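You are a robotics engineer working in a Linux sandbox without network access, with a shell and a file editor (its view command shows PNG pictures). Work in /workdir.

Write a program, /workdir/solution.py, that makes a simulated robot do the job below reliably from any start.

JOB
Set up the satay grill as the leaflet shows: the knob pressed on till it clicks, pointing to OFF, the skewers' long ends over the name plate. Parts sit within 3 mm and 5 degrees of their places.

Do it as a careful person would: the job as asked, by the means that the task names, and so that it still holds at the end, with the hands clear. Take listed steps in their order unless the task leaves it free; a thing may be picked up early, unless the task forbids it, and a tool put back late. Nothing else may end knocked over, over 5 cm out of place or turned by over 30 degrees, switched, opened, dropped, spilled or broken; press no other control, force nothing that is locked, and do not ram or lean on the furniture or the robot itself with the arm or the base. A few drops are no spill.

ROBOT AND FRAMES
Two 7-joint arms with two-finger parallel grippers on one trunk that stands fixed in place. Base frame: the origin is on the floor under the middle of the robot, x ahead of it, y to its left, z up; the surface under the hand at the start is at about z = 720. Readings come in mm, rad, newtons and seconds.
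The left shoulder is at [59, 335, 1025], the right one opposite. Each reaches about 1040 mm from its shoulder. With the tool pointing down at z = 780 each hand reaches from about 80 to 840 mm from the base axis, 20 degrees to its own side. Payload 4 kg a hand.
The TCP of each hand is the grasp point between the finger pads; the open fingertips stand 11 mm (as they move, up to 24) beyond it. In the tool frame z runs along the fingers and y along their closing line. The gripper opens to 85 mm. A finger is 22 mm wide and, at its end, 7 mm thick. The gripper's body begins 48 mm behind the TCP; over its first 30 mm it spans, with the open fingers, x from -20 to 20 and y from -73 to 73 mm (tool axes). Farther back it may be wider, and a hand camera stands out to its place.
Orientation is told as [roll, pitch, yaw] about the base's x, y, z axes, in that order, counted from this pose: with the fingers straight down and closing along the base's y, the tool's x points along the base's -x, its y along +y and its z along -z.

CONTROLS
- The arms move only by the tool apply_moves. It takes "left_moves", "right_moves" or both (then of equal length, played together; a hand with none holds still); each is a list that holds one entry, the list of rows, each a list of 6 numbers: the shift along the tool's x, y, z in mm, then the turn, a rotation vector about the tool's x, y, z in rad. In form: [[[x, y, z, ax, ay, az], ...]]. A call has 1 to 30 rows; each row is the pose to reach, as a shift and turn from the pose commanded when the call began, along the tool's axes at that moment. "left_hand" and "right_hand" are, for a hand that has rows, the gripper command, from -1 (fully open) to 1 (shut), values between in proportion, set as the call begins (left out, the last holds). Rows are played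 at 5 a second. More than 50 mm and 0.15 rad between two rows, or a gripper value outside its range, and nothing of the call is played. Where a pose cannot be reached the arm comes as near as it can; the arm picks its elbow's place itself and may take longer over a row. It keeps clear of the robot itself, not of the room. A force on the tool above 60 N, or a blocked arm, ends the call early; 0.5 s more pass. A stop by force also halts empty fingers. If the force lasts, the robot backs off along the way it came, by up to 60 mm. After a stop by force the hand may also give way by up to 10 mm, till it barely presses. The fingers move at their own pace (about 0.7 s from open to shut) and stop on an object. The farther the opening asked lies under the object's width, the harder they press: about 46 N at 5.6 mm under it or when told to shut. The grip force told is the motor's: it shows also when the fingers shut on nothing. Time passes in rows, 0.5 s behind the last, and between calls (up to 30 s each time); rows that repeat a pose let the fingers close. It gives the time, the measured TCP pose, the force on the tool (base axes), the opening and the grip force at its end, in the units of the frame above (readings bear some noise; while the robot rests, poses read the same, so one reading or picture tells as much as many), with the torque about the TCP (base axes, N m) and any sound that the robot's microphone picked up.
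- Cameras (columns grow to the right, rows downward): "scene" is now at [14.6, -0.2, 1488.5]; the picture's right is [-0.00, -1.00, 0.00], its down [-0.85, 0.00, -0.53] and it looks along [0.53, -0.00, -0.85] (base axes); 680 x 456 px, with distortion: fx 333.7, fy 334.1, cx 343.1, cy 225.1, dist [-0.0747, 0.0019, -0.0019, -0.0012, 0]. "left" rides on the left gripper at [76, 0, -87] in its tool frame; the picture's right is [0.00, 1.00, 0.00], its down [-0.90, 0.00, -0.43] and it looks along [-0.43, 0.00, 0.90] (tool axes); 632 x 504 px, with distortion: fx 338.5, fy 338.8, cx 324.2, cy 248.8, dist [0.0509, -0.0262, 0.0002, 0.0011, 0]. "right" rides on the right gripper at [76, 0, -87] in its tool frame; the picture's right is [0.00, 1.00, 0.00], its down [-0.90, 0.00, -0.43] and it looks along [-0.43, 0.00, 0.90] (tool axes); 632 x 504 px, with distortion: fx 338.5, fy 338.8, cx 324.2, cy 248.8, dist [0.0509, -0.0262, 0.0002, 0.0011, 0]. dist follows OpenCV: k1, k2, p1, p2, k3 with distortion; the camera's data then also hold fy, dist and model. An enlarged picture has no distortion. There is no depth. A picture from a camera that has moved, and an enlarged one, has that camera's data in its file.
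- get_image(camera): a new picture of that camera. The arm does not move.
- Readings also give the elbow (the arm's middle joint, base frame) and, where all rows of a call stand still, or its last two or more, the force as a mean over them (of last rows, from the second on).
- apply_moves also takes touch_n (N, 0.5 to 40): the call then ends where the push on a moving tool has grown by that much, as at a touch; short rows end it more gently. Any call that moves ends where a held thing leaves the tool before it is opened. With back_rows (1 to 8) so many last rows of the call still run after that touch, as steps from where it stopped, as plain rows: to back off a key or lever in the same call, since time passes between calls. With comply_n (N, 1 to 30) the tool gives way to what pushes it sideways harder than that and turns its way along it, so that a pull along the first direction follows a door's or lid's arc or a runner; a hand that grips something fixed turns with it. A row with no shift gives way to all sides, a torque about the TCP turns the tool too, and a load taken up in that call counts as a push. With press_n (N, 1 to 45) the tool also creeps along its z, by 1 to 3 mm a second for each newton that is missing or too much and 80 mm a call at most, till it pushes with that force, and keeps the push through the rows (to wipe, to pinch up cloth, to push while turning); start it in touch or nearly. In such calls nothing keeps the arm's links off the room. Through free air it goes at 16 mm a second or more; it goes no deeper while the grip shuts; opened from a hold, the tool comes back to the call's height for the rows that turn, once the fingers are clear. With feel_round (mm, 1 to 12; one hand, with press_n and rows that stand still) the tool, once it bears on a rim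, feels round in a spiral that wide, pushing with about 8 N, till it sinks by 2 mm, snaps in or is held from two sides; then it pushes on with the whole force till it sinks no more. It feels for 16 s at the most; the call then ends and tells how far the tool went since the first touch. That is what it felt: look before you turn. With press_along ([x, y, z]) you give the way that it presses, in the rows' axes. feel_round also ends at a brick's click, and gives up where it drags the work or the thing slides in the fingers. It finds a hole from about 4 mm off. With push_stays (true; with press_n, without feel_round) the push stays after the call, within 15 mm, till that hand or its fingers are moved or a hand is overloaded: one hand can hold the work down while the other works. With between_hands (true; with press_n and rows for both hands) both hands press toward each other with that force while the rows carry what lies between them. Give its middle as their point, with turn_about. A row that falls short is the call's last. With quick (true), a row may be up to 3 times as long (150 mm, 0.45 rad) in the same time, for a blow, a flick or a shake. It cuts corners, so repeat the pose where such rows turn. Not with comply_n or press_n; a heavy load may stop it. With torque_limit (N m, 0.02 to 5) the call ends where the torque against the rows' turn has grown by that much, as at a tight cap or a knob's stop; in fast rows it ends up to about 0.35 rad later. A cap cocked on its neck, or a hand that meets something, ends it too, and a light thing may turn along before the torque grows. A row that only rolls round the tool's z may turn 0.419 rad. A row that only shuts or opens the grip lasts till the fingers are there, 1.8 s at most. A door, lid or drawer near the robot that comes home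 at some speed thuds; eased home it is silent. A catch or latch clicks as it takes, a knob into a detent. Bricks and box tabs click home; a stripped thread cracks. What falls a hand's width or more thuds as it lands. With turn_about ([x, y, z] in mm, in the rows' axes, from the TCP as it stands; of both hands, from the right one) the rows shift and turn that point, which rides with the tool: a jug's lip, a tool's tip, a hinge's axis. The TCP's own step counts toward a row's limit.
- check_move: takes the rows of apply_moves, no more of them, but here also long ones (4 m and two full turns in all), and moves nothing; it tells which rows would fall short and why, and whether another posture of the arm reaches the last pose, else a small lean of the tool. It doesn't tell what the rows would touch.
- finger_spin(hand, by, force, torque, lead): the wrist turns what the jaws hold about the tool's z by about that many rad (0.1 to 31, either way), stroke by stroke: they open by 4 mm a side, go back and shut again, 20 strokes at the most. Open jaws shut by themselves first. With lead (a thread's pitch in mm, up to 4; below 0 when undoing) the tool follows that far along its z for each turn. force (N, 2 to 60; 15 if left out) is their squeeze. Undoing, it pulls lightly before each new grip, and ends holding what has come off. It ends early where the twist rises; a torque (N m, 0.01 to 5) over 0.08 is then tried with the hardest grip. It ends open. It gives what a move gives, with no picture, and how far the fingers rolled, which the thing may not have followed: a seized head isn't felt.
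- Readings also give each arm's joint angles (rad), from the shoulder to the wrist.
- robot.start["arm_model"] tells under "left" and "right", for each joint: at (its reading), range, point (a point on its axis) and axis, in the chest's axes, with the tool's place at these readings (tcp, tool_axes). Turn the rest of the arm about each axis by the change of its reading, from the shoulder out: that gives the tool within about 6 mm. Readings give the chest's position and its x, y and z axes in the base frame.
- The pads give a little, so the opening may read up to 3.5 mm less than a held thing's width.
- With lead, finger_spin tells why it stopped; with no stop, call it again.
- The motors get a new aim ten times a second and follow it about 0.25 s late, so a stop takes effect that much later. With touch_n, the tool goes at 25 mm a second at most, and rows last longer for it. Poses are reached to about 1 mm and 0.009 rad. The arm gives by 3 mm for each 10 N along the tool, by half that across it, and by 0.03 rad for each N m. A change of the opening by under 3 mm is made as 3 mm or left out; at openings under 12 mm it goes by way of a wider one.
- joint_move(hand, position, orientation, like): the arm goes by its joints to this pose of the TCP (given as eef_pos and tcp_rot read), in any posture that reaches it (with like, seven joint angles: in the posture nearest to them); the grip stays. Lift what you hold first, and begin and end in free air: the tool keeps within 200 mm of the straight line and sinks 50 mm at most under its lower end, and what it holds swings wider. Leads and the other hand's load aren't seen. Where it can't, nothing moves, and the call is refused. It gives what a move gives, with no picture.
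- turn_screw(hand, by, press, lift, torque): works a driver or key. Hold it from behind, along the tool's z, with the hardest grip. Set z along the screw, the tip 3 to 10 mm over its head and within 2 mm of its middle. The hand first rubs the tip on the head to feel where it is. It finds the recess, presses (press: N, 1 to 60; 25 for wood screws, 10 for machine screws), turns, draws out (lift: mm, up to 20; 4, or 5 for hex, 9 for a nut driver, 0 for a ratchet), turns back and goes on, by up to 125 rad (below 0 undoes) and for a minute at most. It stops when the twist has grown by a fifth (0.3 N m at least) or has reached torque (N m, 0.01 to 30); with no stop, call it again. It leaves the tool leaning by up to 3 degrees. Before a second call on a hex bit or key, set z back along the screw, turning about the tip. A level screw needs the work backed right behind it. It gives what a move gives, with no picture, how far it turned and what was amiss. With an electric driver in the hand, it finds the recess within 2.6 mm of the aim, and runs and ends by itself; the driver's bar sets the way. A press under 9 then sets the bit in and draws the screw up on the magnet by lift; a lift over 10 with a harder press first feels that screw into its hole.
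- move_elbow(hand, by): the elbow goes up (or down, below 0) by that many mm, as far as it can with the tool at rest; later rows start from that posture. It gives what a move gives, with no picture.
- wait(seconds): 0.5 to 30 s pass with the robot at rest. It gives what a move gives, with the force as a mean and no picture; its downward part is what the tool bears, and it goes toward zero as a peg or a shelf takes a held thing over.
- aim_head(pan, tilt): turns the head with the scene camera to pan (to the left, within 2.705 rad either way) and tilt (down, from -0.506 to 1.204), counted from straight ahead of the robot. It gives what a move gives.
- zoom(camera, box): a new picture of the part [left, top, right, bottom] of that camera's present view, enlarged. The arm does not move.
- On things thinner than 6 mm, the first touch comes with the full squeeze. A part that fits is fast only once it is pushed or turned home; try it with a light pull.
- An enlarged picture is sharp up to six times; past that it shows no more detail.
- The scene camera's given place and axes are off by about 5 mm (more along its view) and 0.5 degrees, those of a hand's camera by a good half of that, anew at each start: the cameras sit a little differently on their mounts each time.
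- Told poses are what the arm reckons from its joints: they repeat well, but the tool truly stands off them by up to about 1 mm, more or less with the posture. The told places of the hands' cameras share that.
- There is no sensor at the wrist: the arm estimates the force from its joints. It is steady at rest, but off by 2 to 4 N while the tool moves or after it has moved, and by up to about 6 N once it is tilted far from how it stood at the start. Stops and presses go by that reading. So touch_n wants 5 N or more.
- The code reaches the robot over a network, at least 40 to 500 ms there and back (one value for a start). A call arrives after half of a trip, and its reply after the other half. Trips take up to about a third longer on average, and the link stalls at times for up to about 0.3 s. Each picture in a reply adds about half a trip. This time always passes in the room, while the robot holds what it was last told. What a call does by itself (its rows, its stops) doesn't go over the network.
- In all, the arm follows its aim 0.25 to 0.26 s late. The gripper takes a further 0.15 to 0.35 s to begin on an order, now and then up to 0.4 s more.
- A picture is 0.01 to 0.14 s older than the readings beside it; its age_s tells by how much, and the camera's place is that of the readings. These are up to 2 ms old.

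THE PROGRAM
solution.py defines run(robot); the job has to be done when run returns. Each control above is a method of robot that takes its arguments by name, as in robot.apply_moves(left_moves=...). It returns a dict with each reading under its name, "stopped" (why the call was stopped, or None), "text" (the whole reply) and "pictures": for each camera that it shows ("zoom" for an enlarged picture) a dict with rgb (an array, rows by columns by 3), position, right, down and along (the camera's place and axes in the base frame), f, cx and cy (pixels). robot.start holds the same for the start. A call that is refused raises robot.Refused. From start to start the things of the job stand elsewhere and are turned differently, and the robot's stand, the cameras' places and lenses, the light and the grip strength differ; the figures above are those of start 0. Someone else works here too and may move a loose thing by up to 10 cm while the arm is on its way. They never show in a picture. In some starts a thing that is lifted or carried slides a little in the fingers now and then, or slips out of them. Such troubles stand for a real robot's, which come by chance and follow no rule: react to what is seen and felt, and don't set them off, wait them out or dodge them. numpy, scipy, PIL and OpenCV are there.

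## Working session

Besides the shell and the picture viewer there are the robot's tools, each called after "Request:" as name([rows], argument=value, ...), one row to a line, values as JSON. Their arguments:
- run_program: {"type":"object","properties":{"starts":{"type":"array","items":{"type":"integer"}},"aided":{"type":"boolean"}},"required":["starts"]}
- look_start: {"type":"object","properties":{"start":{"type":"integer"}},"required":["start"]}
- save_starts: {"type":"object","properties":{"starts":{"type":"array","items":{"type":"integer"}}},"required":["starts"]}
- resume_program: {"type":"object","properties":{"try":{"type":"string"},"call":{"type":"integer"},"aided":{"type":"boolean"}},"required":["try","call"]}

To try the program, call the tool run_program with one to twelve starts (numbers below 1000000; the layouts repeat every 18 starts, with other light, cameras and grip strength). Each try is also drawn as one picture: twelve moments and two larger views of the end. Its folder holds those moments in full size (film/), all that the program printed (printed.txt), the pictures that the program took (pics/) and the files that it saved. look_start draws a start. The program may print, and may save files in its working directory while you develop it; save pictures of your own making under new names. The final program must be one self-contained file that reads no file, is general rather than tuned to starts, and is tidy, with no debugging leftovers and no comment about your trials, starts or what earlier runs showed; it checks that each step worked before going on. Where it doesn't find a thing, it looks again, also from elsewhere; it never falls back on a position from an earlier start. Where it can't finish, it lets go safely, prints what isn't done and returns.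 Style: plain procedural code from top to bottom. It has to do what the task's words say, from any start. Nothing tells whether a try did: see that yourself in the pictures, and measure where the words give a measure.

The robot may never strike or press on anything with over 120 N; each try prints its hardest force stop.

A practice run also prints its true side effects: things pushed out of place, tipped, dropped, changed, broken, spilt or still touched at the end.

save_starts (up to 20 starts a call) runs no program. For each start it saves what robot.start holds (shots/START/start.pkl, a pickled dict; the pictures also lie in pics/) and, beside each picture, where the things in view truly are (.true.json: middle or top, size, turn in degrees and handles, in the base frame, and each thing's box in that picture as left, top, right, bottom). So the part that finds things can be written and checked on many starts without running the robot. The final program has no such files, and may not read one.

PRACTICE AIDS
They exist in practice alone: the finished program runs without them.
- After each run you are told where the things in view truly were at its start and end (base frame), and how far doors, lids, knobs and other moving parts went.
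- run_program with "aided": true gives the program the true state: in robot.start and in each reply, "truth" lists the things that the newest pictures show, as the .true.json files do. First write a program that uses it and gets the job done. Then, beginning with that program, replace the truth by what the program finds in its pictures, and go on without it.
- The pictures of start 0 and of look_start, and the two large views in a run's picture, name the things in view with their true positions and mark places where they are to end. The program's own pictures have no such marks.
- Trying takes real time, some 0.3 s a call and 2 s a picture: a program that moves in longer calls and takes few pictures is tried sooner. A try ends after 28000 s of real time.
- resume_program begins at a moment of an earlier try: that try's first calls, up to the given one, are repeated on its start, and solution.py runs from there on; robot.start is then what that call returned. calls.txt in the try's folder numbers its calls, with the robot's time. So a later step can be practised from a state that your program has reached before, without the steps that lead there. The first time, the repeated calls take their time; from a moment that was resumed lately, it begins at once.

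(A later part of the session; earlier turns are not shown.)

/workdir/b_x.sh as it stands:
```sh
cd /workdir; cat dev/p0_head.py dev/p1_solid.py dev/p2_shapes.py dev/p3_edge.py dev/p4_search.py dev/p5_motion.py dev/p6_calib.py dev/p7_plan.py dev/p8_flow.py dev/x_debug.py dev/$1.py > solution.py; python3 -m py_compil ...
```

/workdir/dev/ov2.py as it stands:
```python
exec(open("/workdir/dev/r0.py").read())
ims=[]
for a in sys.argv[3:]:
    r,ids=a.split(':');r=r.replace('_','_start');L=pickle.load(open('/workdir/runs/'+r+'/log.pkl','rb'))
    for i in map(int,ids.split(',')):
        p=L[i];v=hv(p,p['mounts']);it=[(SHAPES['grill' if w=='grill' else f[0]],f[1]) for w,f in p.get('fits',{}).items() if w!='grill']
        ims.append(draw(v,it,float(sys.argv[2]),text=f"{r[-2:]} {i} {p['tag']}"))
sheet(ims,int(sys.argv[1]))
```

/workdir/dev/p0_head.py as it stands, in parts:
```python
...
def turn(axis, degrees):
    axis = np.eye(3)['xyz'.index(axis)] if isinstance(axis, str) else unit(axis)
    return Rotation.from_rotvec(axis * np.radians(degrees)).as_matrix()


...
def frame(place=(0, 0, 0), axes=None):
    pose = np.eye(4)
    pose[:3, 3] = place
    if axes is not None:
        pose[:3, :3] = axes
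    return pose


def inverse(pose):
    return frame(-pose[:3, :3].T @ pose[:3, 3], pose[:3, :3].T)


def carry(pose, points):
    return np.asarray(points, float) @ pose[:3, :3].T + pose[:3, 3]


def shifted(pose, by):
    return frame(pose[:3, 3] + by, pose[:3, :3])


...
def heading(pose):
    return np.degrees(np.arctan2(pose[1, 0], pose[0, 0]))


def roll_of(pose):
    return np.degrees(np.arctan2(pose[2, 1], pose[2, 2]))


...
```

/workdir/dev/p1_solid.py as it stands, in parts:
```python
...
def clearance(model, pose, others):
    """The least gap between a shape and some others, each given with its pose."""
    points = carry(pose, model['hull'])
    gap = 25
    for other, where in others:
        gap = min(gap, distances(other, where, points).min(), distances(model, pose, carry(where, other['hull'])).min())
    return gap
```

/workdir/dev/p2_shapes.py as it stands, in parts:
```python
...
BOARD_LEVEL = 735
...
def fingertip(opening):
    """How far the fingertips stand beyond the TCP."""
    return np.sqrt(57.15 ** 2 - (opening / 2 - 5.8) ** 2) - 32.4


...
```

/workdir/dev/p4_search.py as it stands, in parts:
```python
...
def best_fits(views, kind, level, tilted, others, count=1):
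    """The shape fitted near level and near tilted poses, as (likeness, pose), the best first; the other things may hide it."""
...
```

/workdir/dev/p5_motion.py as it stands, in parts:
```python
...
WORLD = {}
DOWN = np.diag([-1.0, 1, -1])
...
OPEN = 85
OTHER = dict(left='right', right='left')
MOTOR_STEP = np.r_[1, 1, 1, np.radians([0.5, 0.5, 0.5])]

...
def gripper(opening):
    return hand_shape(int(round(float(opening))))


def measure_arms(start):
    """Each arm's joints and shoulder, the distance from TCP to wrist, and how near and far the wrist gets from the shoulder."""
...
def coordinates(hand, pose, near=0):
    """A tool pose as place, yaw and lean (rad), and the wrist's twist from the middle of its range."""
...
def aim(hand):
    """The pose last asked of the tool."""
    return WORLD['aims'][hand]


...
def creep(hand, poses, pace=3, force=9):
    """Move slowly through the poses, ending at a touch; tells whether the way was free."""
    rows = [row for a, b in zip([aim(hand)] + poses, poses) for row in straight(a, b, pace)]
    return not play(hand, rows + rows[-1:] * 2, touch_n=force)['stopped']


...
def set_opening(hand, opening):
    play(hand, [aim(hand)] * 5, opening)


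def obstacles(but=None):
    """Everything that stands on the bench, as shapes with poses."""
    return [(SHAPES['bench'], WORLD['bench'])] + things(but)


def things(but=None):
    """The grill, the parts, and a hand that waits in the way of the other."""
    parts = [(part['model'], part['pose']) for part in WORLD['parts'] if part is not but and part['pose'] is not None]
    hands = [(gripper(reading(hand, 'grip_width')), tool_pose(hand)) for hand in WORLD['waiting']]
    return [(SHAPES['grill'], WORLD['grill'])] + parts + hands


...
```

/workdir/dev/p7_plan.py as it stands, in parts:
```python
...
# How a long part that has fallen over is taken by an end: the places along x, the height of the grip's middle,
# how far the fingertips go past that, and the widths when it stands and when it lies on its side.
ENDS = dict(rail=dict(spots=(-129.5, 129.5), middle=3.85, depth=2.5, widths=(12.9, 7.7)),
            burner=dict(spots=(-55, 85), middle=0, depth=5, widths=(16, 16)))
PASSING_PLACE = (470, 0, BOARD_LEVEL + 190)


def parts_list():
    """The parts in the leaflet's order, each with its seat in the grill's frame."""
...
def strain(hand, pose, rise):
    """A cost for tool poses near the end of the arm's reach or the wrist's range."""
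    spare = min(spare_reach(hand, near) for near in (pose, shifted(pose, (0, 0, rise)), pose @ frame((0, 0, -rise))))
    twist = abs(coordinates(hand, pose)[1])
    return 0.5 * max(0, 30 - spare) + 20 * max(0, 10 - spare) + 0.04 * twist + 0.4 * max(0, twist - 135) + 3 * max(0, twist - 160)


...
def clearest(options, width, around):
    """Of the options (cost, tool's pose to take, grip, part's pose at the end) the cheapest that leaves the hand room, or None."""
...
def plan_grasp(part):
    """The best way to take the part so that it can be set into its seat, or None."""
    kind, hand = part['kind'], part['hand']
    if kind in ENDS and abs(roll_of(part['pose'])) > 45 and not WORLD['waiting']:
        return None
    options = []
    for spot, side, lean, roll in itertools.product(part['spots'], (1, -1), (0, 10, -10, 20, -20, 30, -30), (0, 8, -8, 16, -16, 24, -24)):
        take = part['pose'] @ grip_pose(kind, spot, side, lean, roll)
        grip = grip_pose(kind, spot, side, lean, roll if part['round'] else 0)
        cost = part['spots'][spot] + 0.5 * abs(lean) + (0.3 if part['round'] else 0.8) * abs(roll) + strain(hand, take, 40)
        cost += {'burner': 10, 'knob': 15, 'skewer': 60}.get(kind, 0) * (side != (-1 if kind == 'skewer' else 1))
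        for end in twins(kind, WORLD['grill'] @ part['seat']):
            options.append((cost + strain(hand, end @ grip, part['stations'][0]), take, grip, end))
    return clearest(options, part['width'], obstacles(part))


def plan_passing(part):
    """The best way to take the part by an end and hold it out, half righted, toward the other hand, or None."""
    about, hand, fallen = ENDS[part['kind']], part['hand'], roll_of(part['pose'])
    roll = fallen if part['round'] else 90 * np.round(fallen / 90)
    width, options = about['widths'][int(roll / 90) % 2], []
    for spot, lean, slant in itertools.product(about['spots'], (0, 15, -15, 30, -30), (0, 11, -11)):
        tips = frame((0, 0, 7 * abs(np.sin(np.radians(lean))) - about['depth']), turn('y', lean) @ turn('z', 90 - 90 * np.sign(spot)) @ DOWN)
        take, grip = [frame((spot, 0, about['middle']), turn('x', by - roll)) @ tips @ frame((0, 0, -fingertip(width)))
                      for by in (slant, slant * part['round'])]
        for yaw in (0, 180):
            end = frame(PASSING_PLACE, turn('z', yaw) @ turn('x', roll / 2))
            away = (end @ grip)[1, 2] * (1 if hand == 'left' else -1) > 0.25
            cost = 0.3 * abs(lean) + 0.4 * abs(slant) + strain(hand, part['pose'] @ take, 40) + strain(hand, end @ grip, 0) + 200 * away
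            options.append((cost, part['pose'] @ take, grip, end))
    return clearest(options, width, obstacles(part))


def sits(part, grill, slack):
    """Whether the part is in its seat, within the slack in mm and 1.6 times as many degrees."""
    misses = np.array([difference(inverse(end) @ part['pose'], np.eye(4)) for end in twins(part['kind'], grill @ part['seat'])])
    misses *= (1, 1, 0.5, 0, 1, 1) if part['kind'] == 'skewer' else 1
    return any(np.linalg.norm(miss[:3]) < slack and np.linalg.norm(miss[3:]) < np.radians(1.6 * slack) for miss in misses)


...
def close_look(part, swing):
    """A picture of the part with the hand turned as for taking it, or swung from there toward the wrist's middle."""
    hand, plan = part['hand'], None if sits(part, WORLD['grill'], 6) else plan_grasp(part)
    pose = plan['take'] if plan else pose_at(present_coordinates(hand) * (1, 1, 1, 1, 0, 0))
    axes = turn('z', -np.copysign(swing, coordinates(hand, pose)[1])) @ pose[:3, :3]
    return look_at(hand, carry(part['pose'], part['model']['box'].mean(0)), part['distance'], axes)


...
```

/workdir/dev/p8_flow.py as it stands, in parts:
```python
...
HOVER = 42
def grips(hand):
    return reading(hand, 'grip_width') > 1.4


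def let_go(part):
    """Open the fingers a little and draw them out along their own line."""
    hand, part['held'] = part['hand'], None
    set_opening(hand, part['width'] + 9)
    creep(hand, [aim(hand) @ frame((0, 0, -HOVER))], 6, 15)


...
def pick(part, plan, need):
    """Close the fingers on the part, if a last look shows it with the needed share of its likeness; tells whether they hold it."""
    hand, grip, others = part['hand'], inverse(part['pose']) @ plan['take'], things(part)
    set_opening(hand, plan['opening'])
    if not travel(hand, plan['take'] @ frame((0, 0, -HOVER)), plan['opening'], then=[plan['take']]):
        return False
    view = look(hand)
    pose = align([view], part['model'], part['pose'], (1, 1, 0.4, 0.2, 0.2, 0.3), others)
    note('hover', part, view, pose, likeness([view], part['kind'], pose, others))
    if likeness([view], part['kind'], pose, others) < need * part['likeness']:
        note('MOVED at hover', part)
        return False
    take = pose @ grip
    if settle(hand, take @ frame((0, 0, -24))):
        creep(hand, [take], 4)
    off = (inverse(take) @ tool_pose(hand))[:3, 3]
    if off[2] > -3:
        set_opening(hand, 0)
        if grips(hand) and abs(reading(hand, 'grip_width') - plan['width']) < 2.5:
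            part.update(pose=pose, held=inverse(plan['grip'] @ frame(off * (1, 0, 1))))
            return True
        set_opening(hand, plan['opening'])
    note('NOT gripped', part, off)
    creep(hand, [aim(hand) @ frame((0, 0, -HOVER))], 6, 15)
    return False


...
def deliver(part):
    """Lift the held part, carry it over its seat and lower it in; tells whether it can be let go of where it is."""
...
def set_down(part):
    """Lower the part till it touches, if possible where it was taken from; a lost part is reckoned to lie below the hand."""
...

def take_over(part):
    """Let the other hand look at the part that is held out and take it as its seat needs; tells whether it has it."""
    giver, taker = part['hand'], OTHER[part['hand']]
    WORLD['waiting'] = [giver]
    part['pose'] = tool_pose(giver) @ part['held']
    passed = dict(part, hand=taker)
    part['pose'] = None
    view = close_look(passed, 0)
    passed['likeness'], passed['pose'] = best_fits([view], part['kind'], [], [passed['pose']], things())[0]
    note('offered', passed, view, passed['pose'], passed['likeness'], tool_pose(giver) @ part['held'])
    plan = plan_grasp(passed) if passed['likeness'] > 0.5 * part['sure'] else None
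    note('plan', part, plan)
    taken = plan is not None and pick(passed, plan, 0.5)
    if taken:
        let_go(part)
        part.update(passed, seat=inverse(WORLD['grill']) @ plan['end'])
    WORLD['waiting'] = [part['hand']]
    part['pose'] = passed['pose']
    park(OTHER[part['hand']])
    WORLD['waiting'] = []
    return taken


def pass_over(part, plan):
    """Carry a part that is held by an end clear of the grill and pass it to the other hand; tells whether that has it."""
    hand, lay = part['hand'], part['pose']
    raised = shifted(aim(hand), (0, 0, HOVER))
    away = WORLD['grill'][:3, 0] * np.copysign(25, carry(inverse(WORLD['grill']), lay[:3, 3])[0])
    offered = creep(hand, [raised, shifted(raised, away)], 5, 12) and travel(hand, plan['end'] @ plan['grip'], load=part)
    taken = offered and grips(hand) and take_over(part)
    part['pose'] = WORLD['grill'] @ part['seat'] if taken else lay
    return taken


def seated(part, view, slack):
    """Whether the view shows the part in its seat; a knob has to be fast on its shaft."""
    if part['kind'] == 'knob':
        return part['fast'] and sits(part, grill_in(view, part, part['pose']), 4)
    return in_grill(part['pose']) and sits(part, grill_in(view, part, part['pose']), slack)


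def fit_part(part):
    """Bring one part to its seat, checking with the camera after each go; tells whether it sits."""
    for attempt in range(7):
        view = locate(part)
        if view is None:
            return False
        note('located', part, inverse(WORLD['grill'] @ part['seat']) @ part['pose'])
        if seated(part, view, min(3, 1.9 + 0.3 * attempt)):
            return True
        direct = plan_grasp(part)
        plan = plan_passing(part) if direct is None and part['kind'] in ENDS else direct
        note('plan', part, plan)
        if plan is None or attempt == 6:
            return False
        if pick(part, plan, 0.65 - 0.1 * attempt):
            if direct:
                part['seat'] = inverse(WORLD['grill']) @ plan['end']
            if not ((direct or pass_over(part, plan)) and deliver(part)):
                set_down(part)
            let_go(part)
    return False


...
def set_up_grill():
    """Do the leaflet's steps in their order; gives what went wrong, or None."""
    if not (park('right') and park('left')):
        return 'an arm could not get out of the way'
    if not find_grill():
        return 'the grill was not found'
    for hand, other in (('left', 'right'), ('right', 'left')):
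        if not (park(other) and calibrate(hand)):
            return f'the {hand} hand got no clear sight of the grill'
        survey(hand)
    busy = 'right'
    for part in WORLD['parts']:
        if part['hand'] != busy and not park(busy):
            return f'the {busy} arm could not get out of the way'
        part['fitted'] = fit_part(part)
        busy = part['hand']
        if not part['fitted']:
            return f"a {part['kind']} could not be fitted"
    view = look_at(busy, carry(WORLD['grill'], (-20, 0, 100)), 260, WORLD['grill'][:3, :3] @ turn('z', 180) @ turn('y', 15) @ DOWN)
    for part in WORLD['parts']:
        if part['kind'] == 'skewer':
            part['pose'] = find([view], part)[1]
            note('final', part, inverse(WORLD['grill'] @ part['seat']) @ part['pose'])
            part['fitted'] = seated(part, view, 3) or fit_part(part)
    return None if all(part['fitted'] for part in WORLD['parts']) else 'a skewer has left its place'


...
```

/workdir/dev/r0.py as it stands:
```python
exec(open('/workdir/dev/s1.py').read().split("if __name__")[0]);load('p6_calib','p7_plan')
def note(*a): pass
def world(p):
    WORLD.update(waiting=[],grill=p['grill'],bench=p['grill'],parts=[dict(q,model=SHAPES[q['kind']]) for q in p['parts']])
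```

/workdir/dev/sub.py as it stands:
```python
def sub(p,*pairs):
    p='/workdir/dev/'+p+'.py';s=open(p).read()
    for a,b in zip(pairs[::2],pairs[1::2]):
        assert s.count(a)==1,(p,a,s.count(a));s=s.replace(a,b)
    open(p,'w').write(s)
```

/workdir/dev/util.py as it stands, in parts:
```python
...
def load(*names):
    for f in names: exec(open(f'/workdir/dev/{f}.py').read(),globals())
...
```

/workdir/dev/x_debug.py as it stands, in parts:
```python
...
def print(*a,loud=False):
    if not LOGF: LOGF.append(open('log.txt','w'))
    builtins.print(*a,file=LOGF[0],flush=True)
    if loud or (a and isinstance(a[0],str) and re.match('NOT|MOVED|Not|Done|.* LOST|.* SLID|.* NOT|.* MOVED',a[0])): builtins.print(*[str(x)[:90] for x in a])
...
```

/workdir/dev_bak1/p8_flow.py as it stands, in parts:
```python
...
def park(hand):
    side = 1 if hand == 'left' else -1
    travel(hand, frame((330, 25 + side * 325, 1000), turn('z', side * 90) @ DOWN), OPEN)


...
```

Request:
run_program(starts=[45,46,47,48], aided=true)

```text
start 45: the program ran to its end; ended at 457 s after 140 calls; force stops 0; side effects: none; picture: runs/016_start45/film.png
truly, at the start (base frame, mm): drip liner middle [490.0, -516.0, 744.0], turned -9.0 degrees; burner tube middle [339.0, -20.0, 756.0], turned -90.0 degrees; flame tent middle [348.0, -356.0, 751.0], turned 130.0 degrees; flame tent middle [485.0, -351.0, 751.0], turned 0.0 degrees; flame tent middle [595.0, -351.0, 751.0], turned 0.0 degrees; notched rail middle [426.0, -30.0, 748.0], turned -90.0 degrees; notched rail middle [383.0, -30.0, 748.0], turned -90.0 degrees; satay skewer middle [360.0, 250.0, 748.0], turned 0.0 degrees; satay skewer middle [410.0, 250.0, 748.0], turned 0.0 degrees; satay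 skewer middle [460.0, 250.0, 748.0], turned 0.0 degrees; satay skewer middle [510.0, 250.0, 748.0], turned 0.0 degrees; satay skewer middle [560.0, 250.0, 748.0], turned 0.0 degrees; satay skewer middle [610.0, 250.0, 748.0], turned 0.0 degrees; grill knob middle [332.0, -194.0, 749.0], turned 26.0 degrees; grill body middle [535.0, -94.0, 784.0], turned -90.0 degrees; leaf platter middle [485.0, 251.0, 737.0], turned -90.0 degrees
truly, at the end (base frame, mm): drip liner middle [490.0, -516.0, 744.0], turned -9.0 degrees; burner tube middle [535.0, -56.0, 782.0], turned -90.0 degrees; flame tent middle [348.0, -356.0, 751.0], turned 130.0 degrees; flame tent middle [485.0, -351.0, 751.0], turned 0.0 degrees; flame tent middle [595.0, -351.0, 751.0], turned 0.0 degrees; notched rail middle [473.0, -55.0, 833.0], turned -90.0 degrees; notched rail middle [597.0, -55.0, 833.0], turned -90.0 degrees; satay skewer middle [360.0, 250.0, 748.0], turned 0.0 degrees; satay skewer middle [410.0, 250.0, 748.0], turned 0.0 degrees; satay skewer middle [460.0, 250.0, 748.0], turned 0.0 degrees; satay skewer middle [510.0, 250.0, 748.0], turned 0.0 degrees; satay skewer middle [560.0, 250.0, 748.0], turned 0.0 degrees; satay skewer middle [610.0, 250.0, 748.0], turned 0.0 degrees; grill knob middle [332.0, -194.0, 749.0], turned 26.0 degrees; leaf platter middle [485.0, 251.0, 737.0], turned -90.0 degrees; grill body middle [535.0, -94.0, 784.0], turned -90.0 degrees
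NOTE 143.9 heard: thud
DROPPED burner 94 -1
FITTED burner True right
DROPPED rail 89 -23
FITTED rail True right
NOTE 365.4 heard: thud
DROPPED rail 79 -21
FITTED rail True right
Not done: test. Still to fit: liner, tent, tent, tent, knob, skewer, skewer, skewer, skewer, skewer, skewer

start 46: the program ran to its end; ended at 1117 s after 369 calls; force stops 0; side effects: none; picture: runs/016_start46/film.png
truly, at the start (base frame, mm): drip liner middle [585.0, -525.0, 744.0], turned 0.0 degrees; burner tube middle [439.0, -70.0, 756.0], turned -90.0 degrees; flame tent middle [466.0, -412.0, 751.0], turned -62.0 degrees; flame tent middle [585.0, -401.0, 751.0], turned 0.0 degrees; flame tent middle [695.0, -401.0, 751.0], turned 0.0 degrees; notched rail middle [526.0, -80.0, 748.0], turned -90.0 degrees; notched rail middle [483.0, -80.0, 748.0], turned -90.0 degrees; satay skewer middle [460.0, 200.0, 748.0], turned 0.0 degrees; satay skewer middle [510.0, 200.0, 748.0], turned 0.0 degrees; satay skewer middle [560.0, 200.0, 748.0], turned 0.0 degrees; satay skewer middle [610.0, 200.0, 748.0], turned 0.0 degrees; satay skewer middle [660.0, 200.0, 748.0], turned 0.0 degrees; satay skewer middle [710.0, 200.0, 748.0], turned 0.0 degrees; grill knob middle [445.0, -254.0, 749.0], turned 66.0 degrees; leaf platter middle [585.0, 201.0, 737.0], turned -90.0 degrees; grill body middle [635.0, -144.0, 784.0], turned -90.0 degrees
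truly, at the end (base frame, mm): drip liner middle [585.0, -525.0, 744.0], turned 0.0 degrees; burner tube middle [636.0, -106.0, 782.0], turned -90.0 degrees; flame tent middle [466.0, -412.0, 751.0], turned -62.0 degrees; flame tent middle [585.0, -401.0, 751.0], turned 0.0 degrees; flame tent middle [695.0, -401.0, 751.0], turned 0.0 degrees; notched rail middle [575.0, -104.0, 833.0], turned 90.0 degrees; notched rail middle [698.0, -105.0, 833.0], turned -90.0 degrees; satay skewer middle [460.0, 200.0, 748.0], turned 0.0 degrees; satay skewer middle [510.0, 200.0, 748.0], turned 0.0 degrees; satay skewer middle [560.0, 200.0, 748.0], turned 0.0 degrees; satay skewer middle [610.0, 200.0, 748.0], turned 0.0 degrees; satay skewer middle [660.0, 200.0, 748.0], turned 0.0 degrees; satay skewer middle [710.0, 200.0, 748.0], turned 0.0 degrees; grill knob middle [445.0, -254.0, 749.0], turned 66.0 degrees; grill body middle [636.0, -144.0, 784.0], turned -90.0 degrees; leaf platter middle [585.0, 201.0, 737.0], turned -90.0 degrees
NOTE 153.0 heard: thud
DROPPED burner 97 -4
burner NOT gripped #18 [ -0.39355062   0.98006353 -40.69890491]
burner NOT gripped #21 [ -0.26049897   1.13009106 -38.89822799]
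burner NOT gripped #24 [ -0.91662397   2.04574638 -38.36934881]
burner NOT gripped #27 [ -0.71466207   1.01504841 -38.32959495]
FITTED burner True right
NOTE 367.2 heard: thud
DROPPED rail 103 -20
rail MOVED or unsure 37 0.35 [ 0.29  3.29 13.32] [  -3.2  -106.81 -144.45]
rail MOVED or unsure 38 0.32 [0.62 1.38 0.02] [ 0.44 -0.02 -0.52]
rail MOVED or unsure 39 0.28 [ 0.17 -2.54  1.45] [-3.82  0.06 -0.56]
rail MOVED or unsure 43 0.36 [ -1.82 -36.09   6.95] [  1.95 119.44 132.7 ]
rail offered #46 -0.01 [-0.42 -0.83 -0.71] [-0.08  0.45 -0.87] est-truth [  1.1 -19.3  20.5] truth [468.0, 28.0, 913.0] 8.0 45
rail MOVED or unsure 47 0.43 [-7.7  -8.46 -0.99] [20.08  0.5   0.01]
rail MOVED or unsure 48 0.51 [ 7.08 -0.58 35.3 ] [  -1.88 -138.5  -114.28]
rail NOT gripped #49 [ 1.40690728  1.2335029  -5.50585432]
rail MOVED or unsure 50 0.42 [  7.08 -35.19   7.65] [  1.64 138.31 114.16]
rail offered #53 0.4 [-0.28 -3.81 -1.61] [ 1.42 -0.6   1.53] est-truth [-0.7  0.4  0.2] truth [471.0, 10.0, 931.0] 0.0 45
FITTED rail True left
DROPPED rail 78 20
rail MOVED or unsure 60 0.32 [ 0.17 21.48  0.59] [  0.67 155.51  88.31]
rail offered #63 -0.0 [-0.58  0.99  0.34] [ 0.62 -3.07 -1.55] est-truth [ 24.9 -45.5  56.9] truth [447.0, 54.0, 878.0] 23.0 49
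rail MOVED or unsure 64 0.24 [-48.7 132.2  12. ] [ -6.29 111.27 100.8 ]
rail MOVED or unsure 65 0.17 [-66.99  44.65 -30.72] [-2.36  3.7  -0.1 ]
rail MOVED or unsure 66 0.22 [  -6.45  115.61 -109.81] [0.01 0.04 0.23]
FITTED rail True right
Not done: test. Still to fit: liner, tent, tent, tent, knob, skewer, skewer, skewer, skewer, skewer, skewer

start 47: the program ran to its end; ended at 748 s after 250 calls; force stops 2, the hardest at 109 N; side effects: sg comb on the floor; picture: runs/016_start47/film.png
truly, at the start (base frame, mm): drip liner middle [487.0, -447.0, 744.0], turned 170.0 degrees; burner tube middle [389.0, 30.0, 756.0], turned -90.0 degrees; flame tent middle [425.0, -301.0, 751.0], turned 0.0 degrees; flame tent middle [535.0, -301.0, 751.0], turned 0.0 degrees; flame tent middle [645.0, -301.0, 751.0], turned 0.0 degrees; notched rail middle [476.0, 20.0, 748.0], turned -90.0 degrees; notched rail middle [433.0, 20.0, 748.0], turned -90.0 degrees; satay skewer middle [410.0, 300.0, 748.0], turned 0.0 degrees; satay skewer middle [460.0, 300.0, 748.0], turned 0.0 degrees; satay skewer middle [510.0, 300.0, 748.0], turned 0.0 degrees; satay skewer middle [560.0, 300.0, 748.0], turned 0.0 degrees; satay skewer middle [610.0, 300.0, 748.0], turned 0.0 degrees; satay skewer middle [660.0, 300.0, 748.0], turned 0.0 degrees; grill knob middle [373.0, -213.0, 749.0], turned 102.0 degrees; grill body middle [585.0, -44.0, 784.0], turned -90.0 degrees; grill board middle [535.0, -30.0, 739.0], turned -90.0 degrees
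truly, at the end (base frame, mm): drip liner middle [487.0, -447.0, 744.0], turned 170.0 degrees; burner tube middle [585.0, -5.0, 782.0], turned -90.0 degrees; flame tent middle [425.0, -301.0, 751.0], turned 0.0 degrees; flame tent middle [535.0, -301.0, 751.0], turned 0.0 degrees; flame tent middle [645.0, -301.0, 751.0], turned 0.0 degrees; notched rail middle [336.0, -82.0, 31.0], turned 180.0 degrees; notched rail middle [647.0, -5.0, 833.0], turned -90.0 degrees; satay skewer middle [410.0, 300.0, 748.0], turned 0.0 degrees; satay skewer middle [460.0, 300.0, 748.0], turned 0.0 degrees; satay skewer middle [510.0, 300.0, 748.0], turned 0.0 degrees; satay skewer middle [560.0, 300.0, 748.0], turned 0.0 degrees; satay skewer middle [610.0, 300.0, 748.0], turned 0.0 degrees; satay skewer middle [660.0, 300.0, 748.0], turned 0.0 degrees; grill knob middle [373.0, -213.0, 749.0], turned 102.0 degrees; leaf platter middle [535.0, 301.0, 737.0], turned -90.0 degrees; grill body middle [585.0, -44.0, 784.0], turned -90.0 degrees
NOTE 130.1 heard: thud
DROPPED burner 98 4
burner SLID 20 [-0.48 -0.4  -1.08] [-0.61 -3.77  0.03]
FITTED burner True right
DROPPED rail 78 -18
FITTED rail True right
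DROPPED rail 109 -21
rail MOVED or unsure 32 0.41 [ 0.89 11.29 13.38] [   0.61 -115.55 -137.2 ]
rail MOVED or unsure 35 0.37 [ 94.98  12.26 -12.41] [ 51.97 -31.34 -11.53]
rail offered #38 0.01 [ 1.68 -1.49  0.18] [ 1.73  0.93 -0.83] est-truth [ 63.1 -65.5  90.6] truth [405.0, 76.0, 842.0] 44.0 54
NOTE 501.6 heard: thud, thud
NOTE 503.7 heard: thud
rail MOVED or unsure 39 0.13 [43.67 81.65 48.79] [-45.14  75.81  83.9 ]
rail MOVED or unsure 40 0.09 [  5.52 101.52  51.61] [-72.23 -42.91 -64.44]
rail MOVED or unsure 41 0.12 [ 61.48  92.33 -65.01] [-70.18 -48.19 -70.6 ]
rail MOVED or unsure 48 0.17 [114.8    4.37  -4.68] [11.25  2.93  0.42]
rail MOVED or unsure 49 0.23 [21.28  3.4  -0.09] [ 6.52 -0.05 -0.01]
rail MOVED or unsure 50 0.16 [-88.32   2.12  15.52] [0.08 0.01 0.19]
FITTED rail False right
Not done: test. Still to fit: liner, tent, tent, tent, rail, knob, skewer, skewer, skewer, skewer, skewer, skewer

start 48: the program ran to its end; ended at 1065 s after 365 calls; force stops 0; side effects: none; picture: runs/016_start48/film.png
truly, at the start (base frame, mm): drip liner middle [554.0, -445.0, 744.0], turned -157.0 degrees; burner tube middle [439.0, 30.0, 756.0], turned -90.0 degrees; flame tent middle [475.0, -301.0, 751.0], turned 0.0 degrees; flame tent middle [585.0, -301.0, 751.0], turned 0.0 degrees; flame tent middle [718.0, -297.0, 751.0], turned -175.0 degrees; notched rail middle [526.0, 20.0, 748.0], turned -90.0 degrees; notched rail middle [483.0, 20.0, 748.0], turned -90.0 degrees; satay skewer middle [460.0, 300.0, 748.0], turned 0.0 degrees; satay skewer middle [510.0, 300.0, 748.0], turned 0.0 degrees; satay skewer middle [560.0, 300.0, 748.0], turned 0.0 degrees; satay skewer middle [610.0, 300.0, 748.0], turned 0.0 degrees; satay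 skewer middle [660.0, 300.0, 748.0], turned 0.0 degrees; satay skewer middle [710.0, 300.0, 748.0], turned 0.0 degrees; grill knob middle [493.0, -166.0, 749.0], turned 104.0 degrees; grill body middle [635.0, -44.0, 784.0], turned -90.0 degrees; grill board middle [585.0, -30.0, 739.0], turned -90.0 degrees
truly, at the end (base frame, mm): drip liner middle [554.0, -445.0, 744.0], turned -157.0 degrees; burner tube middle [436.0, 31.0, 757.0], turned -90.0 degrees; flame tent middle [475.0, -301.0, 751.0], turned 0.0 degrees; flame tent middle [585.0, -301.0, 751.0], turned 0.0 degrees; flame tent middle [718.0, -297.0, 751.0], turned -175.0 degrees; notched rail middle [573.0, -5.0, 833.0], turned 90.0 degrees; notched rail middle [697.0, -5.0, 833.0], turned 90.0 degrees; satay skewer middle [460.0, 300.0, 748.0], turned 0.0 degrees; satay skewer middle [510.0, 300.0, 748.0], turned 0.0 degrees; satay skewer middle [560.0, 300.0, 748.0], turned 0.0 degrees; satay skewer middle [610.0, 300.0, 748.0], turned 0.0 degrees; satay skewer middle [660.0, 300.0, 748.0], turned 0.0 degrees; satay skewer middle [710.0, 300.0, 748.0], turned 0.0 degrees; grill knob middle [469.0, -213.0, 749.0], turned 111.0 degrees; leaf platter middle [585.0, 301.0, 737.0], turned -90.0 degrees; grill body middle [635.0, -44.0, 784.0], turned -90.0 degrees
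DROPPED burner 76 -1
burner offered #19 0.2 [0.67 0.45 0.99] [0.06 0.51 0.4 ] est-truth [-0.1 -0.   1.1] truth [471.0, -1.0, 922.0] 0.0 22
burner offered #23 0.19 [0.31 0.14 0.88] [0.1  0.69 0.39] est-truth [-0.1  0.4  0.9] truth [472.0, -1.0, 922.0] 0.0 22
burner offered #27 0.19 [0.59 0.44 0.64] [0.41 0.88 1.04] est-truth [0.4 0.1 0.6] truth [472.0, -1.0, 922.0] 0.0 22
burner offered #31 0.27 [0.35 0.66 0.87] [121.8    1.79  -0.31] est-truth [0.3 4.6 4. ] truth [472.0, 0.0, 922.0] 0.0 22
burner offered #35 0.2 [0.76 0.49 1.08] [0.76 1.01 1.07] est-truth [0.6 0.2 0.4] truth [470.0, -1.0, 923.0] 0.0 22
FITTED burner False right
DROPPED rail 87 21
rail MOVED or unsure 40 0.48 [4.05 0.52 8.53] [80.63 -1.57 -1.08]
rail offered #43 0.45 [-1.12 -1.84  0.49] [ 0.89 -0.13  0.46] est-truth [0.5 0.6 0.2] truth [470.0, 9.0, 934.0] 180.0 45
FITTED rail True left
NOTE 671.8 heard: thud
DROPPED rail 99 22
rail MOVED or unsure 50 0.16 [10.9  53.33 97.34] [-22.01  -0.04   0.53]
rail MOVED or unsure 51 0.32 [ 0.68 25.8  -1.35] [   0.12 -158.1   -85.83]
rail offered #54 0.05 [-0.07  1.08 -0.52] [-0.58 -0.5  -2.46] est-truth [  1.1 -17.5  17.6] truth [470.0, 25.0, 918.0] 7.0 45
NOTE 854.5 heard: thud
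rail MOVED or unsure 55 0.5 [-20.49 -59.98  -2.26] [  0.74 171.41 -29.95]
rail NOT gripped #57 [ 0.50960393  0.4372672  -7.38269952]
rail NOT gripped #60 [ 0.12298715  0.22700223 -6.90031843]
rail NOT gripped #63 [ 0.10618097  1.5021822  -7.28268753]
rail offered #67 0.45 [-1.58 -2.68  0.43] [ 0.68 -0.27  0.82] est-truth [0.3 1.  0.6] truth [471.0, 11.0, 931.0] -180.0 45
FITTED rail True left
Not done: test. Still to fit: liner, burner, tent, tent, tent, knob, skewer, skewer, skewer, skewer, skewer, skewer
```

```bash
cd /workdir; export OMP_NUM_THREADS=1 OPENBLAS_NUM_THREADS=1; grep -v '^   ' runs/016_start48/log.txt | sed -n '22,48p' | cut -c1-170; python3 dev/ov2.py 3 0.62 016_48:17,19,43,54 016_46:46,63
```

```text
 survey #13 rail 0.48 [-152.2   24.4    0.5] yaw -89.86 tilt 0.1 est-truth [-1.1 -0.4  0.5] truth [483.0, 20.0, 748.0] -90.0 0
 survey #13 knob 0.51 [-141.5 -161.2    0.5] yaw -166.27 tilt 0.2 est-truth [-1.  -0.1  0.4] truth [493.0, -166.0, 749.0] 104.0 0
burner found #14 0.71 [ 0.62 -0.61 -0.91] [ 0.01  0.18 -0.28] est-truth [-1.7 -1.2 -0.3] truth [439.0, 30.0, 756.0] -90.0 0
== burner located #14 [ -34.11 -196.78  -26.36] [-0.01 -0.03  0.03] cpu 46.7
burner plan #14 (np.float64(10.0), '[437.26   9.35 776.35] [-0.02  0.03 89.87]', 27)
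burner hover #15 [ 0.14 -0.01  0.22] [-0.01 -0.01  0.03] 0.69 0.97 est-truth [-1.7 -1.4 -0.1] truth [439.0, 30.0, 756.0] -90.0 0
DROPPED burner 76 -1
burner found #16 0.55 [ 1.11  0.84 -0.5 ] [-44.93  -0.13   0.1 ] est-truth [-1.9 -1.2 -0.6] truth [438.0, 29.0, 757.0] -90.0 45
burner found #17 0.61 [-0.09  0.04 -0.01] [0.24 0.06 0.08] est-truth [-1.9 -1.1 -0.6] truth [438.0, 29.0, 757.0] -90.0 45
== burner located #17 [ -33.19 -195.87  -26.55] [-46.     0.09   0.15] cpu 58.0
burner plan #17 (np.float64(15.8), '[438.27  76.98 779.24] [ 11.87 -11.89  89.37]', 27)
burner hover #18 [-0.12 -0.41 -0.21] [ 0.  -0.  -0.1] 0.44 0.72 est-truth [-2.3 -1.  -0.5] truth [438.0, 29.0, 757.0] -90.0 45
burner offered #19 0.2 [0.67 0.45 0.99] [0.06 0.51 0.4 ] est-truth [-0.1 -0.   1.1] truth [471.0, -1.0, 922.0] 0.0 22
burner plan #19 None
burner found #20 0.54 [ 0.84  0.44 -1.49] [-0.12  0.28  0.14] est-truth [-1.3 -0.2 -1.1] truth [437.0, 28.0, 757.0] -90.0 45
burner found #21 0.58 [ 0.46 -0.48  0.45] [ 0.1 -0.1 -0.1] est-truth [-1.3 -0.7 -0.4] truth [437.0, 28.0, 757.0] -90.0 45
== burner located #21 [ -32.64 -196.24  -26.35] [-45.91   0.08  -0.06] cpu 72.8
burner plan #21 (np.float64(15.6), '[438.05  76.47 779.36] [ 11.78 -11.83  89.2 ]', 27)
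burner hover #22 [-0.07 -0.39 -0.32] [ 0.02 -0.   -0.08] 0.45 0.77 est-truth [-1.8 -0.6 -0.4] truth [437.0, 28.0, 757.0] -90.0 45
burner offered #23 0.19 [0.31 0.14 0.88] [0.1  0.69 0.39] est-truth [-0.1  0.4  0.9] truth [472.0, -1.0, 922.0] 0.0 22
burner plan #23 None
burner found #24 0.53 [-0.21 -0.17 -0.49] [-0.21 -0.15 -0.17] est-truth [-1.5 -0.3 -0.5] truth [437.0, 29.0, 757.0] -90.0 45
burner found #25 0.6 [ 0.17 -0.28  0.2 ] [ 0.24 -0.08 -0.07] est-truth [-1.5 -0.5 -0.2] truth [437.0, 29.0, 757.0] -90.0 45
== burner located #25 [ -33.87 -196.47  -26.14] [-45.72   0.05  -0.22] cpu 90.8
burner plan #25 (np.float64(16.9), '[437.89  71.76 778.73] [ 23.39 -23.54  87.39]', 27)
burner hover #26 [-0.21 -0.55 -0.25] [ 0.02  0.01 -0.1 ] 0.43 0.72 est-truth [-2.1 -0.2  0. ] truth [437.0, 29.0, 757.0] -90.0 45
burner offered #27 0.19 [0.59 0.44 0.64] [0.41 0.88 1.04] est-truth [0.4 0.1 0.6] truth [472.0, -1.0, 922.0] 0.0 22
```

View /workdir/pics/m.png

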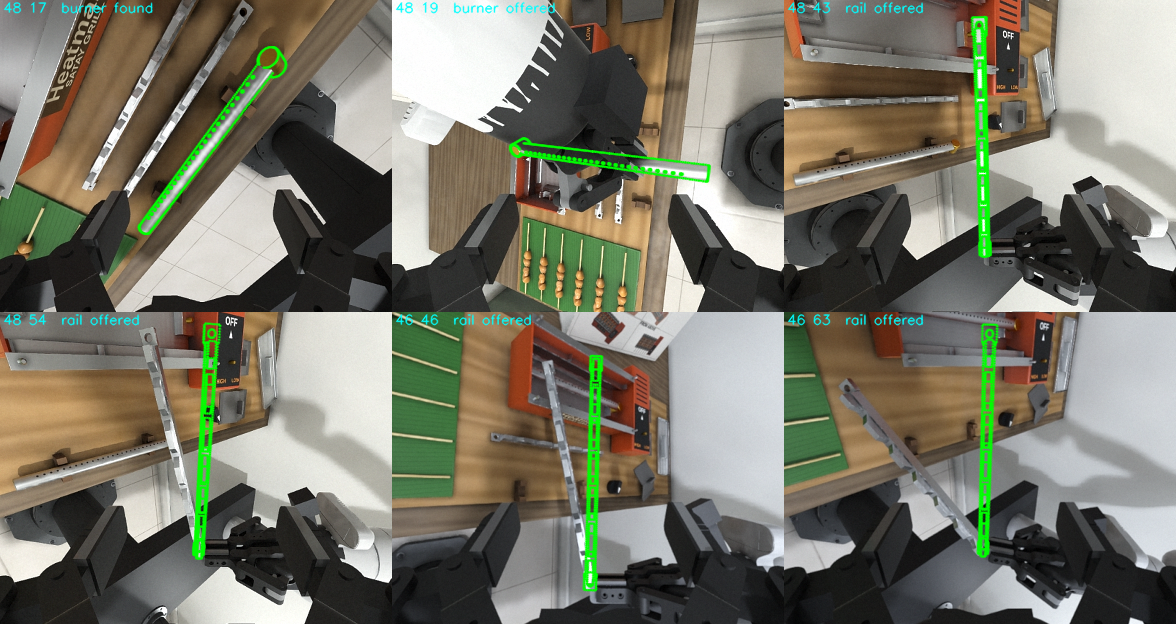

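```bash
cd /workdir; export OMP_NUM_THREADS=1 OPENBLAS_NUM_THREADS=1; mkdir -p dev_bak3; cp dev/p*.py dev/x_*.py dev_bak3/; cat > /tmp/e.py <<'EOF'
exec(open('dev/sub.py').read())
import re
s=open('dev/p7_plan.py').read()
a=s.index('def plan_passing');b=s.index('def sits(')
s=s[:a]+'''def plan_raising(part):
    """The best way for the left hand to take a fallen part by its nearer end, or None. Its 'way' lists the part's poses
    as it is drawn clear of its neighbours, raised about its far end and half righted."""
    about, pose, around = ENDS[part['kind']], part['pose'], obstacles(part)
    end = np.sign(pose[1, 0])
    spot, foot = [np.array([about['spots'][int(sign > 0)], 0, about['middle']]) for sign in (end, -end)]
    roll = roll_of(pose) if part['round'] else np.copysign(90, roll_of(pose))

    def raised(aside, share):
        place = carry(pose, foot) + aside * WORLD['grill'][:3, 0] + (0, 0, 10 - 6 * share)
        return frame(place, turn('z', heading(pose)) @ turn('y', -40 * end * share) @ turn('x', roll * (1 - share ** 2 / 2))) @ frame(-foot)

    def room(aside):
        return min(clearance(part['model'], shifted(raised(aside, share), (0, 0, 8)), around) for share in (0, 0.5, 1)) - 0.1 * abs(aside)

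    aside, options = max(range(-40, 41, 5), key=room), []
    way = [raised(0, 0)] + [raised(aside, share) for share in np.linspace(0, 1, 9)]
    for lean, slant in itertools.product((0, 15, 30, 40), (0, 11, -11, 22, -22)):
        tips = frame((0, 0, 7 * np.sin(np.radians(lean)) - about['depth']), turn('y', end * lean) @ turn('z', 90 - 90 * end) @ DOWN)
        take, grip = [frame(spot, turn('x', by - roll)) @ tips @ frame((0, 0, -fingertip(about['width']))) for by in (slant, slant * part['round'])]
        cost = 0.3 * abs(lean - 30) + 0.5 * abs(slant) + strain('left', pose @ take, 40) + strain('left', way[-1] @ grip, 0)
        options.append((cost, pose @ take, grip, way[-1]))
    plan = clearest(options, about['width'], around)
    return plan and dict(plan, way=way)


'''+s[b:]
open('dev/p7_plan.py','w').write(s)
sub('p7_plan',
'''# how far the fingertips go past that, and the widths when it stands and when it lies on its side.
ENDS = dict(rail=dict(spots=(-129.5, 129.5), middle=3.85, depth=2.5, widths=(12.9, 7.7)),
            burner=dict(spots=(-55, 85), middle=0, depth=5, widths=(16, 16)))
PASSING_PLACE = (470, 0, BOARD_LEVEL + 190)
''','''# how far the fingertips go past that, and the width between the pads.
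ENDS = dict(rail=dict(spots=(-129.5, 129.5), middle=3.85, depth=2.5, width=7.7),
            burner=dict(spots=(-110, 90), middle=0, depth=5, width=16))
''',
'''    if kind in ENDS and abs(roll_of(part['pose'])) > 45 and not WORLD['waiting']:
''','''    if kind in ENDS and abs(roll_of(part['pose'])) > 56 and not WORLD['waiting']:
''')
s=open('dev/p8_flow.py').read()
a=s.index('def take_over');b=s.index('def seated(')
s=s[:a]+'''def take_over(part):
    """Look at the part that the left hand has raised and take it with the right; tells whether that holds it."""
    view = close_look(part, 0)
    part['likeness'], pose = best_fits([view], part['kind'], [], [part['pose']], things(part))[0]
    note('offered', part, view, pose, part['likeness'], part['pose'])
    if part['likeness'] < 0.5 * part['sure']:
        return False
    part['pose'] = pose
    plan = plan_grasp(part)
    note('plan', part, plan)
    return plan is not None and pick(part, plan, 0.5)


def pick_fallen(part, need):
    """Take a part that lies on its side with the help of the left hand; tells whether the right hand holds it."""
    plan, taken = plan_raising(part), False
    note('plan', part, plan)
    if plan is None or not park('right'):
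        return False
    part['hand'] = 'left'
    if pick(part, plan, need):
        way = [aim('left')] + [pose @ inverse(part['held']) for pose in plan['way']]
        lay, raised = part['pose'], creep('left', way[1:], 5, 15) and grips('left')
        part.update(hand='right', held=None, pose=plan['way'][-1])
        WORLD['waiting'] = ['left']
        taken = raised and take_over(part)
        if not taken:
            park('right')
            creep('left', [pose for pose in way[::-1] if pose[2, 3] < aim('left')[2, 3] + 1], 5, 15)
            part['pose'] = lay
        release('left', plan['width'])
    part['hand'], WORLD['waiting'] = 'right', ['right']
    park('left')
    WORLD['waiting'] = []
    if taken:
        part['pose'] = shifted(plan['way'][1], (0, 0, -10)) @ frame(axes=turn('x', -roll_of(plan['way'][1])))
    return taken


'''+s[b:]
open('dev/p8_flow.py','w').write(s)
sub('p8_flow',
'''def let_go(part):
    """Open the fingers a little and draw them out along their own line."""
    hand, part['held'] = part['hand'], None
    set_opening(hand, part['width'] + 9)
    creep(hand, [aim(hand) @ frame((0, 0, -HOVER))], 6, 15)
''','''def release(hand, width):
    """Open the fingers a little and draw them out along their own line."""
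    set_opening(hand, width + 9)
    creep(hand, [aim(hand) @ frame((0, 0, -HOVER))], 6, 15)


def let_go(part):
    part['held'] = None
    release(part['hand'], part['width'])
''',
'''        direct = plan_grasp(part)
        plan = plan_passing(part) if direct is None and part['kind'] in ENDS else direct
        note('plan', part, plan)
        if plan is None or attempt == 6:
            return False
        if pick(part, plan, 0.65 - 0.1 * attempt):
            if direct:
                part['seat'] = inverse(WORLD['grill']) @ plan['end']
            if not ((direct or pass_over(part, plan)) and deliver(part)):
                set_down(part)
            let_go(part)
''','''        plan, need = plan_grasp(part), 0.65 - 0.1 * attempt
        note('plan', part, plan)
        if attempt == 6 or (plan is None and part['kind'] not in ENDS):
            return False
        if pick(part, plan, need) if plan else pick_fallen(part, need):
            if not deliver(part):
                set_down(part)
            let_go(part)
''',
'''            part.update(pose=pose, held=inverse(plan['grip'] @ frame(off * (1, 0, 1))))
''','''            part.update(pose=pose, held=inverse(plan['grip'] @ frame(off * (1, 0, 1))), seat=plan.get('seat', part['seat']))
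''',
'''        part['fitted'] = fit_part(part)
        busy = part['hand']
''','''        busy, part['fitted'] = part['hand'], fit_part(part)
''')
sub('p7_plan','''    return clearest(options, part['width'], obstacles(part))
''','''    plan = clearest(options, part['width'], obstacles(part))
    return plan and dict(plan, seat=inverse(WORLD['grill']) @ plan['end'])
''')
sub('p5_motion',"OTHER = dict(left='right', right='left')\n","")
EOF
python3 /tmp/e.py; cat > dev/r9.py <<'EOF'
exec(open("/workdir/dev/r0.py").read())
st=pickle.load(open('/workdir/shots/0/start.pkl','rb'))
WORLD.update(arms=measure_arms(st),readings=dict(st),waiting=[])
def place(x,roll,y=24,z=None,kind='rail'):
    c=13 if kind=='rail' else 0
    return WORLD['grill']@frame((x,y,z),turn('z',-90)@turn('x',roll))@frame((0,0,-c))
def setpose(hand,P,w):
    WORLD['readings'][hand+'_eef_pos']=P[:3,3];WORLD['readings'][hand+'_tcp_rot']=Rotation.from_matrix(P[:3,:3]@DOWN).as_euler('xyz');WORLD['readings'][hand+'_grip_width']=w
def d(P): 
    up=-P[:3,2];return f"lean x{np.degrees(np.arcsin(up[0])):.0f} y{np.degrees(np.arcsin(up[1])):.0f}"
for gx,gy in((535,-5),(535,-105),(685,-5),(685,-105))[int(sys.argv[1])::2]:
  for name,k,x,roll,z,other in(('wall',5,-77,-101,5,1),('rail2',5,-133,101,5,1),('in',6,-135,-101,5,0),('rests',6,-165,101,5,0),('lean',6,-167,45,14,0),('b45',1,-196,45,24,1),('b70',1,-196,70,24,1),('b-70',1,-196,-70,24,1),('bboard',1,-168,90,9.5,0)):
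    WORLD.update(grill=frame((gx,gy,735)),bench=frame((gx,gy,735)),parts=parts_list(),waiting=[]);P=WORLD['parts'];G=WORLD['grill']
    for q in P[:k]: q['pose']=G@q['seat']
    if other: P[6]['pose']=place(-152,0,z=13)
    if k==1: P[5]['pose']=place(-109,0,z=13)
    P[7]['pose']=G@frame((-160,-160,0))
    for i,q in enumerate(P[8:]): q['pose']=G@frame((-175+50*i,323,13),turn('z',-90))
    part=P[k];part['pose']=place(x,roll,24 if k>1 else 35,z,part['kind'])
    plan=plan_grasp(part)
    if plan: print(gx,gy,name,'direct',round(plan['cost']),d(plan['take']));continue
    plan=plan_raising(part)
    if not plan: print(gx,gy,name,'NONE');continue
    T=plan['end']@plan['grip'];gap=min(clearance(gripper(plan['width']),w@plan['grip'],obstacles(part)) for w in plan['way'])
    setpose('left',T,plan['width']);WORLD['waiting']=['left'];aside=(plan['way'][1]-plan['way'][0])[0,3];part['pose']=plan['end'];p2=plan_grasp(part)
    print(gx,gy,name,'raise',round(plan['cost']),d(plan['take']),'aside',round(aside),'gap',round(gap),'end',d(T),'| taker',p2 and (round(p2['cost']),d(p2['take']),carry(p2['grip'],(0,0,22)).round()[0].item(),d(p2['grip']@frame()),round(coordinates('right',p2['take'])[1])))
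EOF
(python3 dev/r9.py 0 > /tmp/a.txt 2>&1 &  python3 dev/r9.py 1 > /tmp/b.txt 2>&1; wait); cat /tmp/a.txt /tmp/b.txt
```

```text
535 -5 wall raise 13 lean x-0 y30 aside -20 gap 14 end lean x-38 y-1 | taker (8, 'lean x45 y-27', 0.0, 'lean x-0 y-0', -88)
535 -5 rail2 raise 12 lean x-0 y30 aside 15 gap 10 end lean x38 y-1 | taker (16, 'lean x-42 y-10', -1.0, 'lean x-20 y-0', 5)
535 -5 in raise 13 lean x-0 y30 aside 0 gap 14 end lean x-38 y-1 | taker (7, 'lean x45 y-27', 0.0, 'lean x-0 y-0', 91)
535 -5 rests raise 12 lean x-0 y30 aside 15 gap 14 end lean x38 y-1 | taker (16, 'lean x-42 y-10', -1.0, 'lean x-20 y-0', -1)
535 -5 lean direct 53 lean x-21 y-0
535 -5 b45 direct 13 lean x-45 y-0
535 -5 b70 raise 5 lean x-0 y30 aside -40 gap 20 end lean x30 y-4 | taker (26, 'lean x-33 y-13', -1.0, 'lean x-20 y-0', -5)
535 -5 b-70 raise 5 lean x-0 y30 aside -40 gap 20 end lean x-30 y-4 | taker (9, 'lean x35 y-32', 20.0, 'lean x-0 y-0', -96)
535 -5 bboard raise 6 lean x-0 y30 aside 0 gap 14 end lean x38 y-1 | taker None
685 -5 wall raise 14 lean x-0 y30 aside -20 gap 14 end lean x-38 y-1 | taker (50, 'lean x18 y-8', -1.0, 'lean x-30 y-0', -101)
685 -5 rail2 NONE
685 -5 in raise 14 lean x-0 y30 aside 0 gap 14 end lean x-38 y-1 | taker (20, 'lean x29 y-34', 0.0, 'lean x-0 y-0', 89)
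685 -5 rests raise 20 lean x-0 y40 aside 15 gap 14 end lean x33 y8 | taker (14, 'lean x-44 y-18', -0.0, 'lean x-10 y-0', 29)
685 -5 lean direct 54 lean x-21 y-0
685 -5 b45 direct 17 lean x-45 y-0
685 -5 b70 raise 5 lean x-0 y30 aside -40 gap 20 end lean x30 y-4 | taker (38, 'lean x-30 y-57', 41.0, 'lean x30 y-0', -101)
685 -5 b-70 raise 6 lean x-0 y30 aside -40 gap 20 end lean x-30 y-4 | taker (11, 'lean x35 y-32', 20.0, 'lean x-0 y-0', -92)
685 -5 bboard raise 9 lean x-0 y30 aside 0 gap 14 end lean x38 y-1 | taker (28, 'lean x-34 y-48', 21.0, 'lean x20 y8', -114)
535 -105 wall raise 12 lean x-0 y30 aside -20 gap 14 end lean x-38 y-1 | taker (8, 'lean x45 y-27', 0.0, 'lean x-0 y-0', -79)
535 -105 rail2 raise 11 lean x-0 y30 aside 15 gap 10 end lean x38 y-1 | taker (22, 'lean x-38 y-1', -1.0, 'lean x-30 y-0', 10)
535 -105 in raise 12 lean x-0 y30 aside 0 gap 14 end lean x-38 y-1 | taker (8, 'lean x45 y-27', 0.0, 'lean x-0 y-0', 100)
535 -105 rests raise 11 lean x-0 y30 aside 15 gap 14 end lean x38 y-1 | taker (29, 'lean x-38 y-1', -26.0, 'lean x-30 y-0', 2)
535 -105 lean direct 54 lean x-21 y-0
535 -105 b45 direct 18 lean x-44 y10
535 -105 b70 raise 4 lean x-0 y30 aside -40 gap 20 end lean x30 y-4 | taker (52, 'lean x-30 y-4', -21.0, 'lean x-30 y-0', -3)
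535 -105 b-70 raise 4 lean x-0 y30 aside -40 gap 20 end lean x-30 y-4 | taker (8, 'lean x35 y-32', 20.0, 'lean x-0 y-0', -84)
535 -105 bboard raise 5 lean x-0 y30 aside 0 gap 14 end lean x38 y-1 | taker (72, 'lean x-31 y-4', -21.0, 'lean x-30 y7', 8)
685 -105 wall raise 13 lean x-0 y30 aside -20 gap 14 end lean x-38 y-1 | taker (35, 'lean x29 y-43', 0.0, 'lean x10 y-0', 99)
685 -105 rail2 NONE
685 -105 in raise 13 lean x-0 y30 aside 0 gap 14 end lean x-38 y-1 | taker (16, 'lean x37 y-31', 0.0, 'lean x-0 y-0', 100)
685 -105 rests NONE
685 -105 lean direct 55 lean x-21 y-0
685 -105 b45 direct 12 lean x-45 y-0
685 -105 b70 raise 4 lean x-0 y30 aside -40 gap 20 end lean x30 y-4 | taker (31, 'lean x-30 y-57', 21.0, 'lean x30 y-0', -80)
685 -105 b-70 raise 5 lean x-0 y30 aside -40 gap 20 end lean x-30 y-4 | taker (8, 'lean x35 y-32', 20.0, 'lean x-0 y-0', -82)
685 -105 bboard raise 12 lean x-0 y40 aside 0 gap 14 end lean x33 y8 | taker (25, 'lean x-34 y-48', 21.0, 'lean x20 y8', -93)
```

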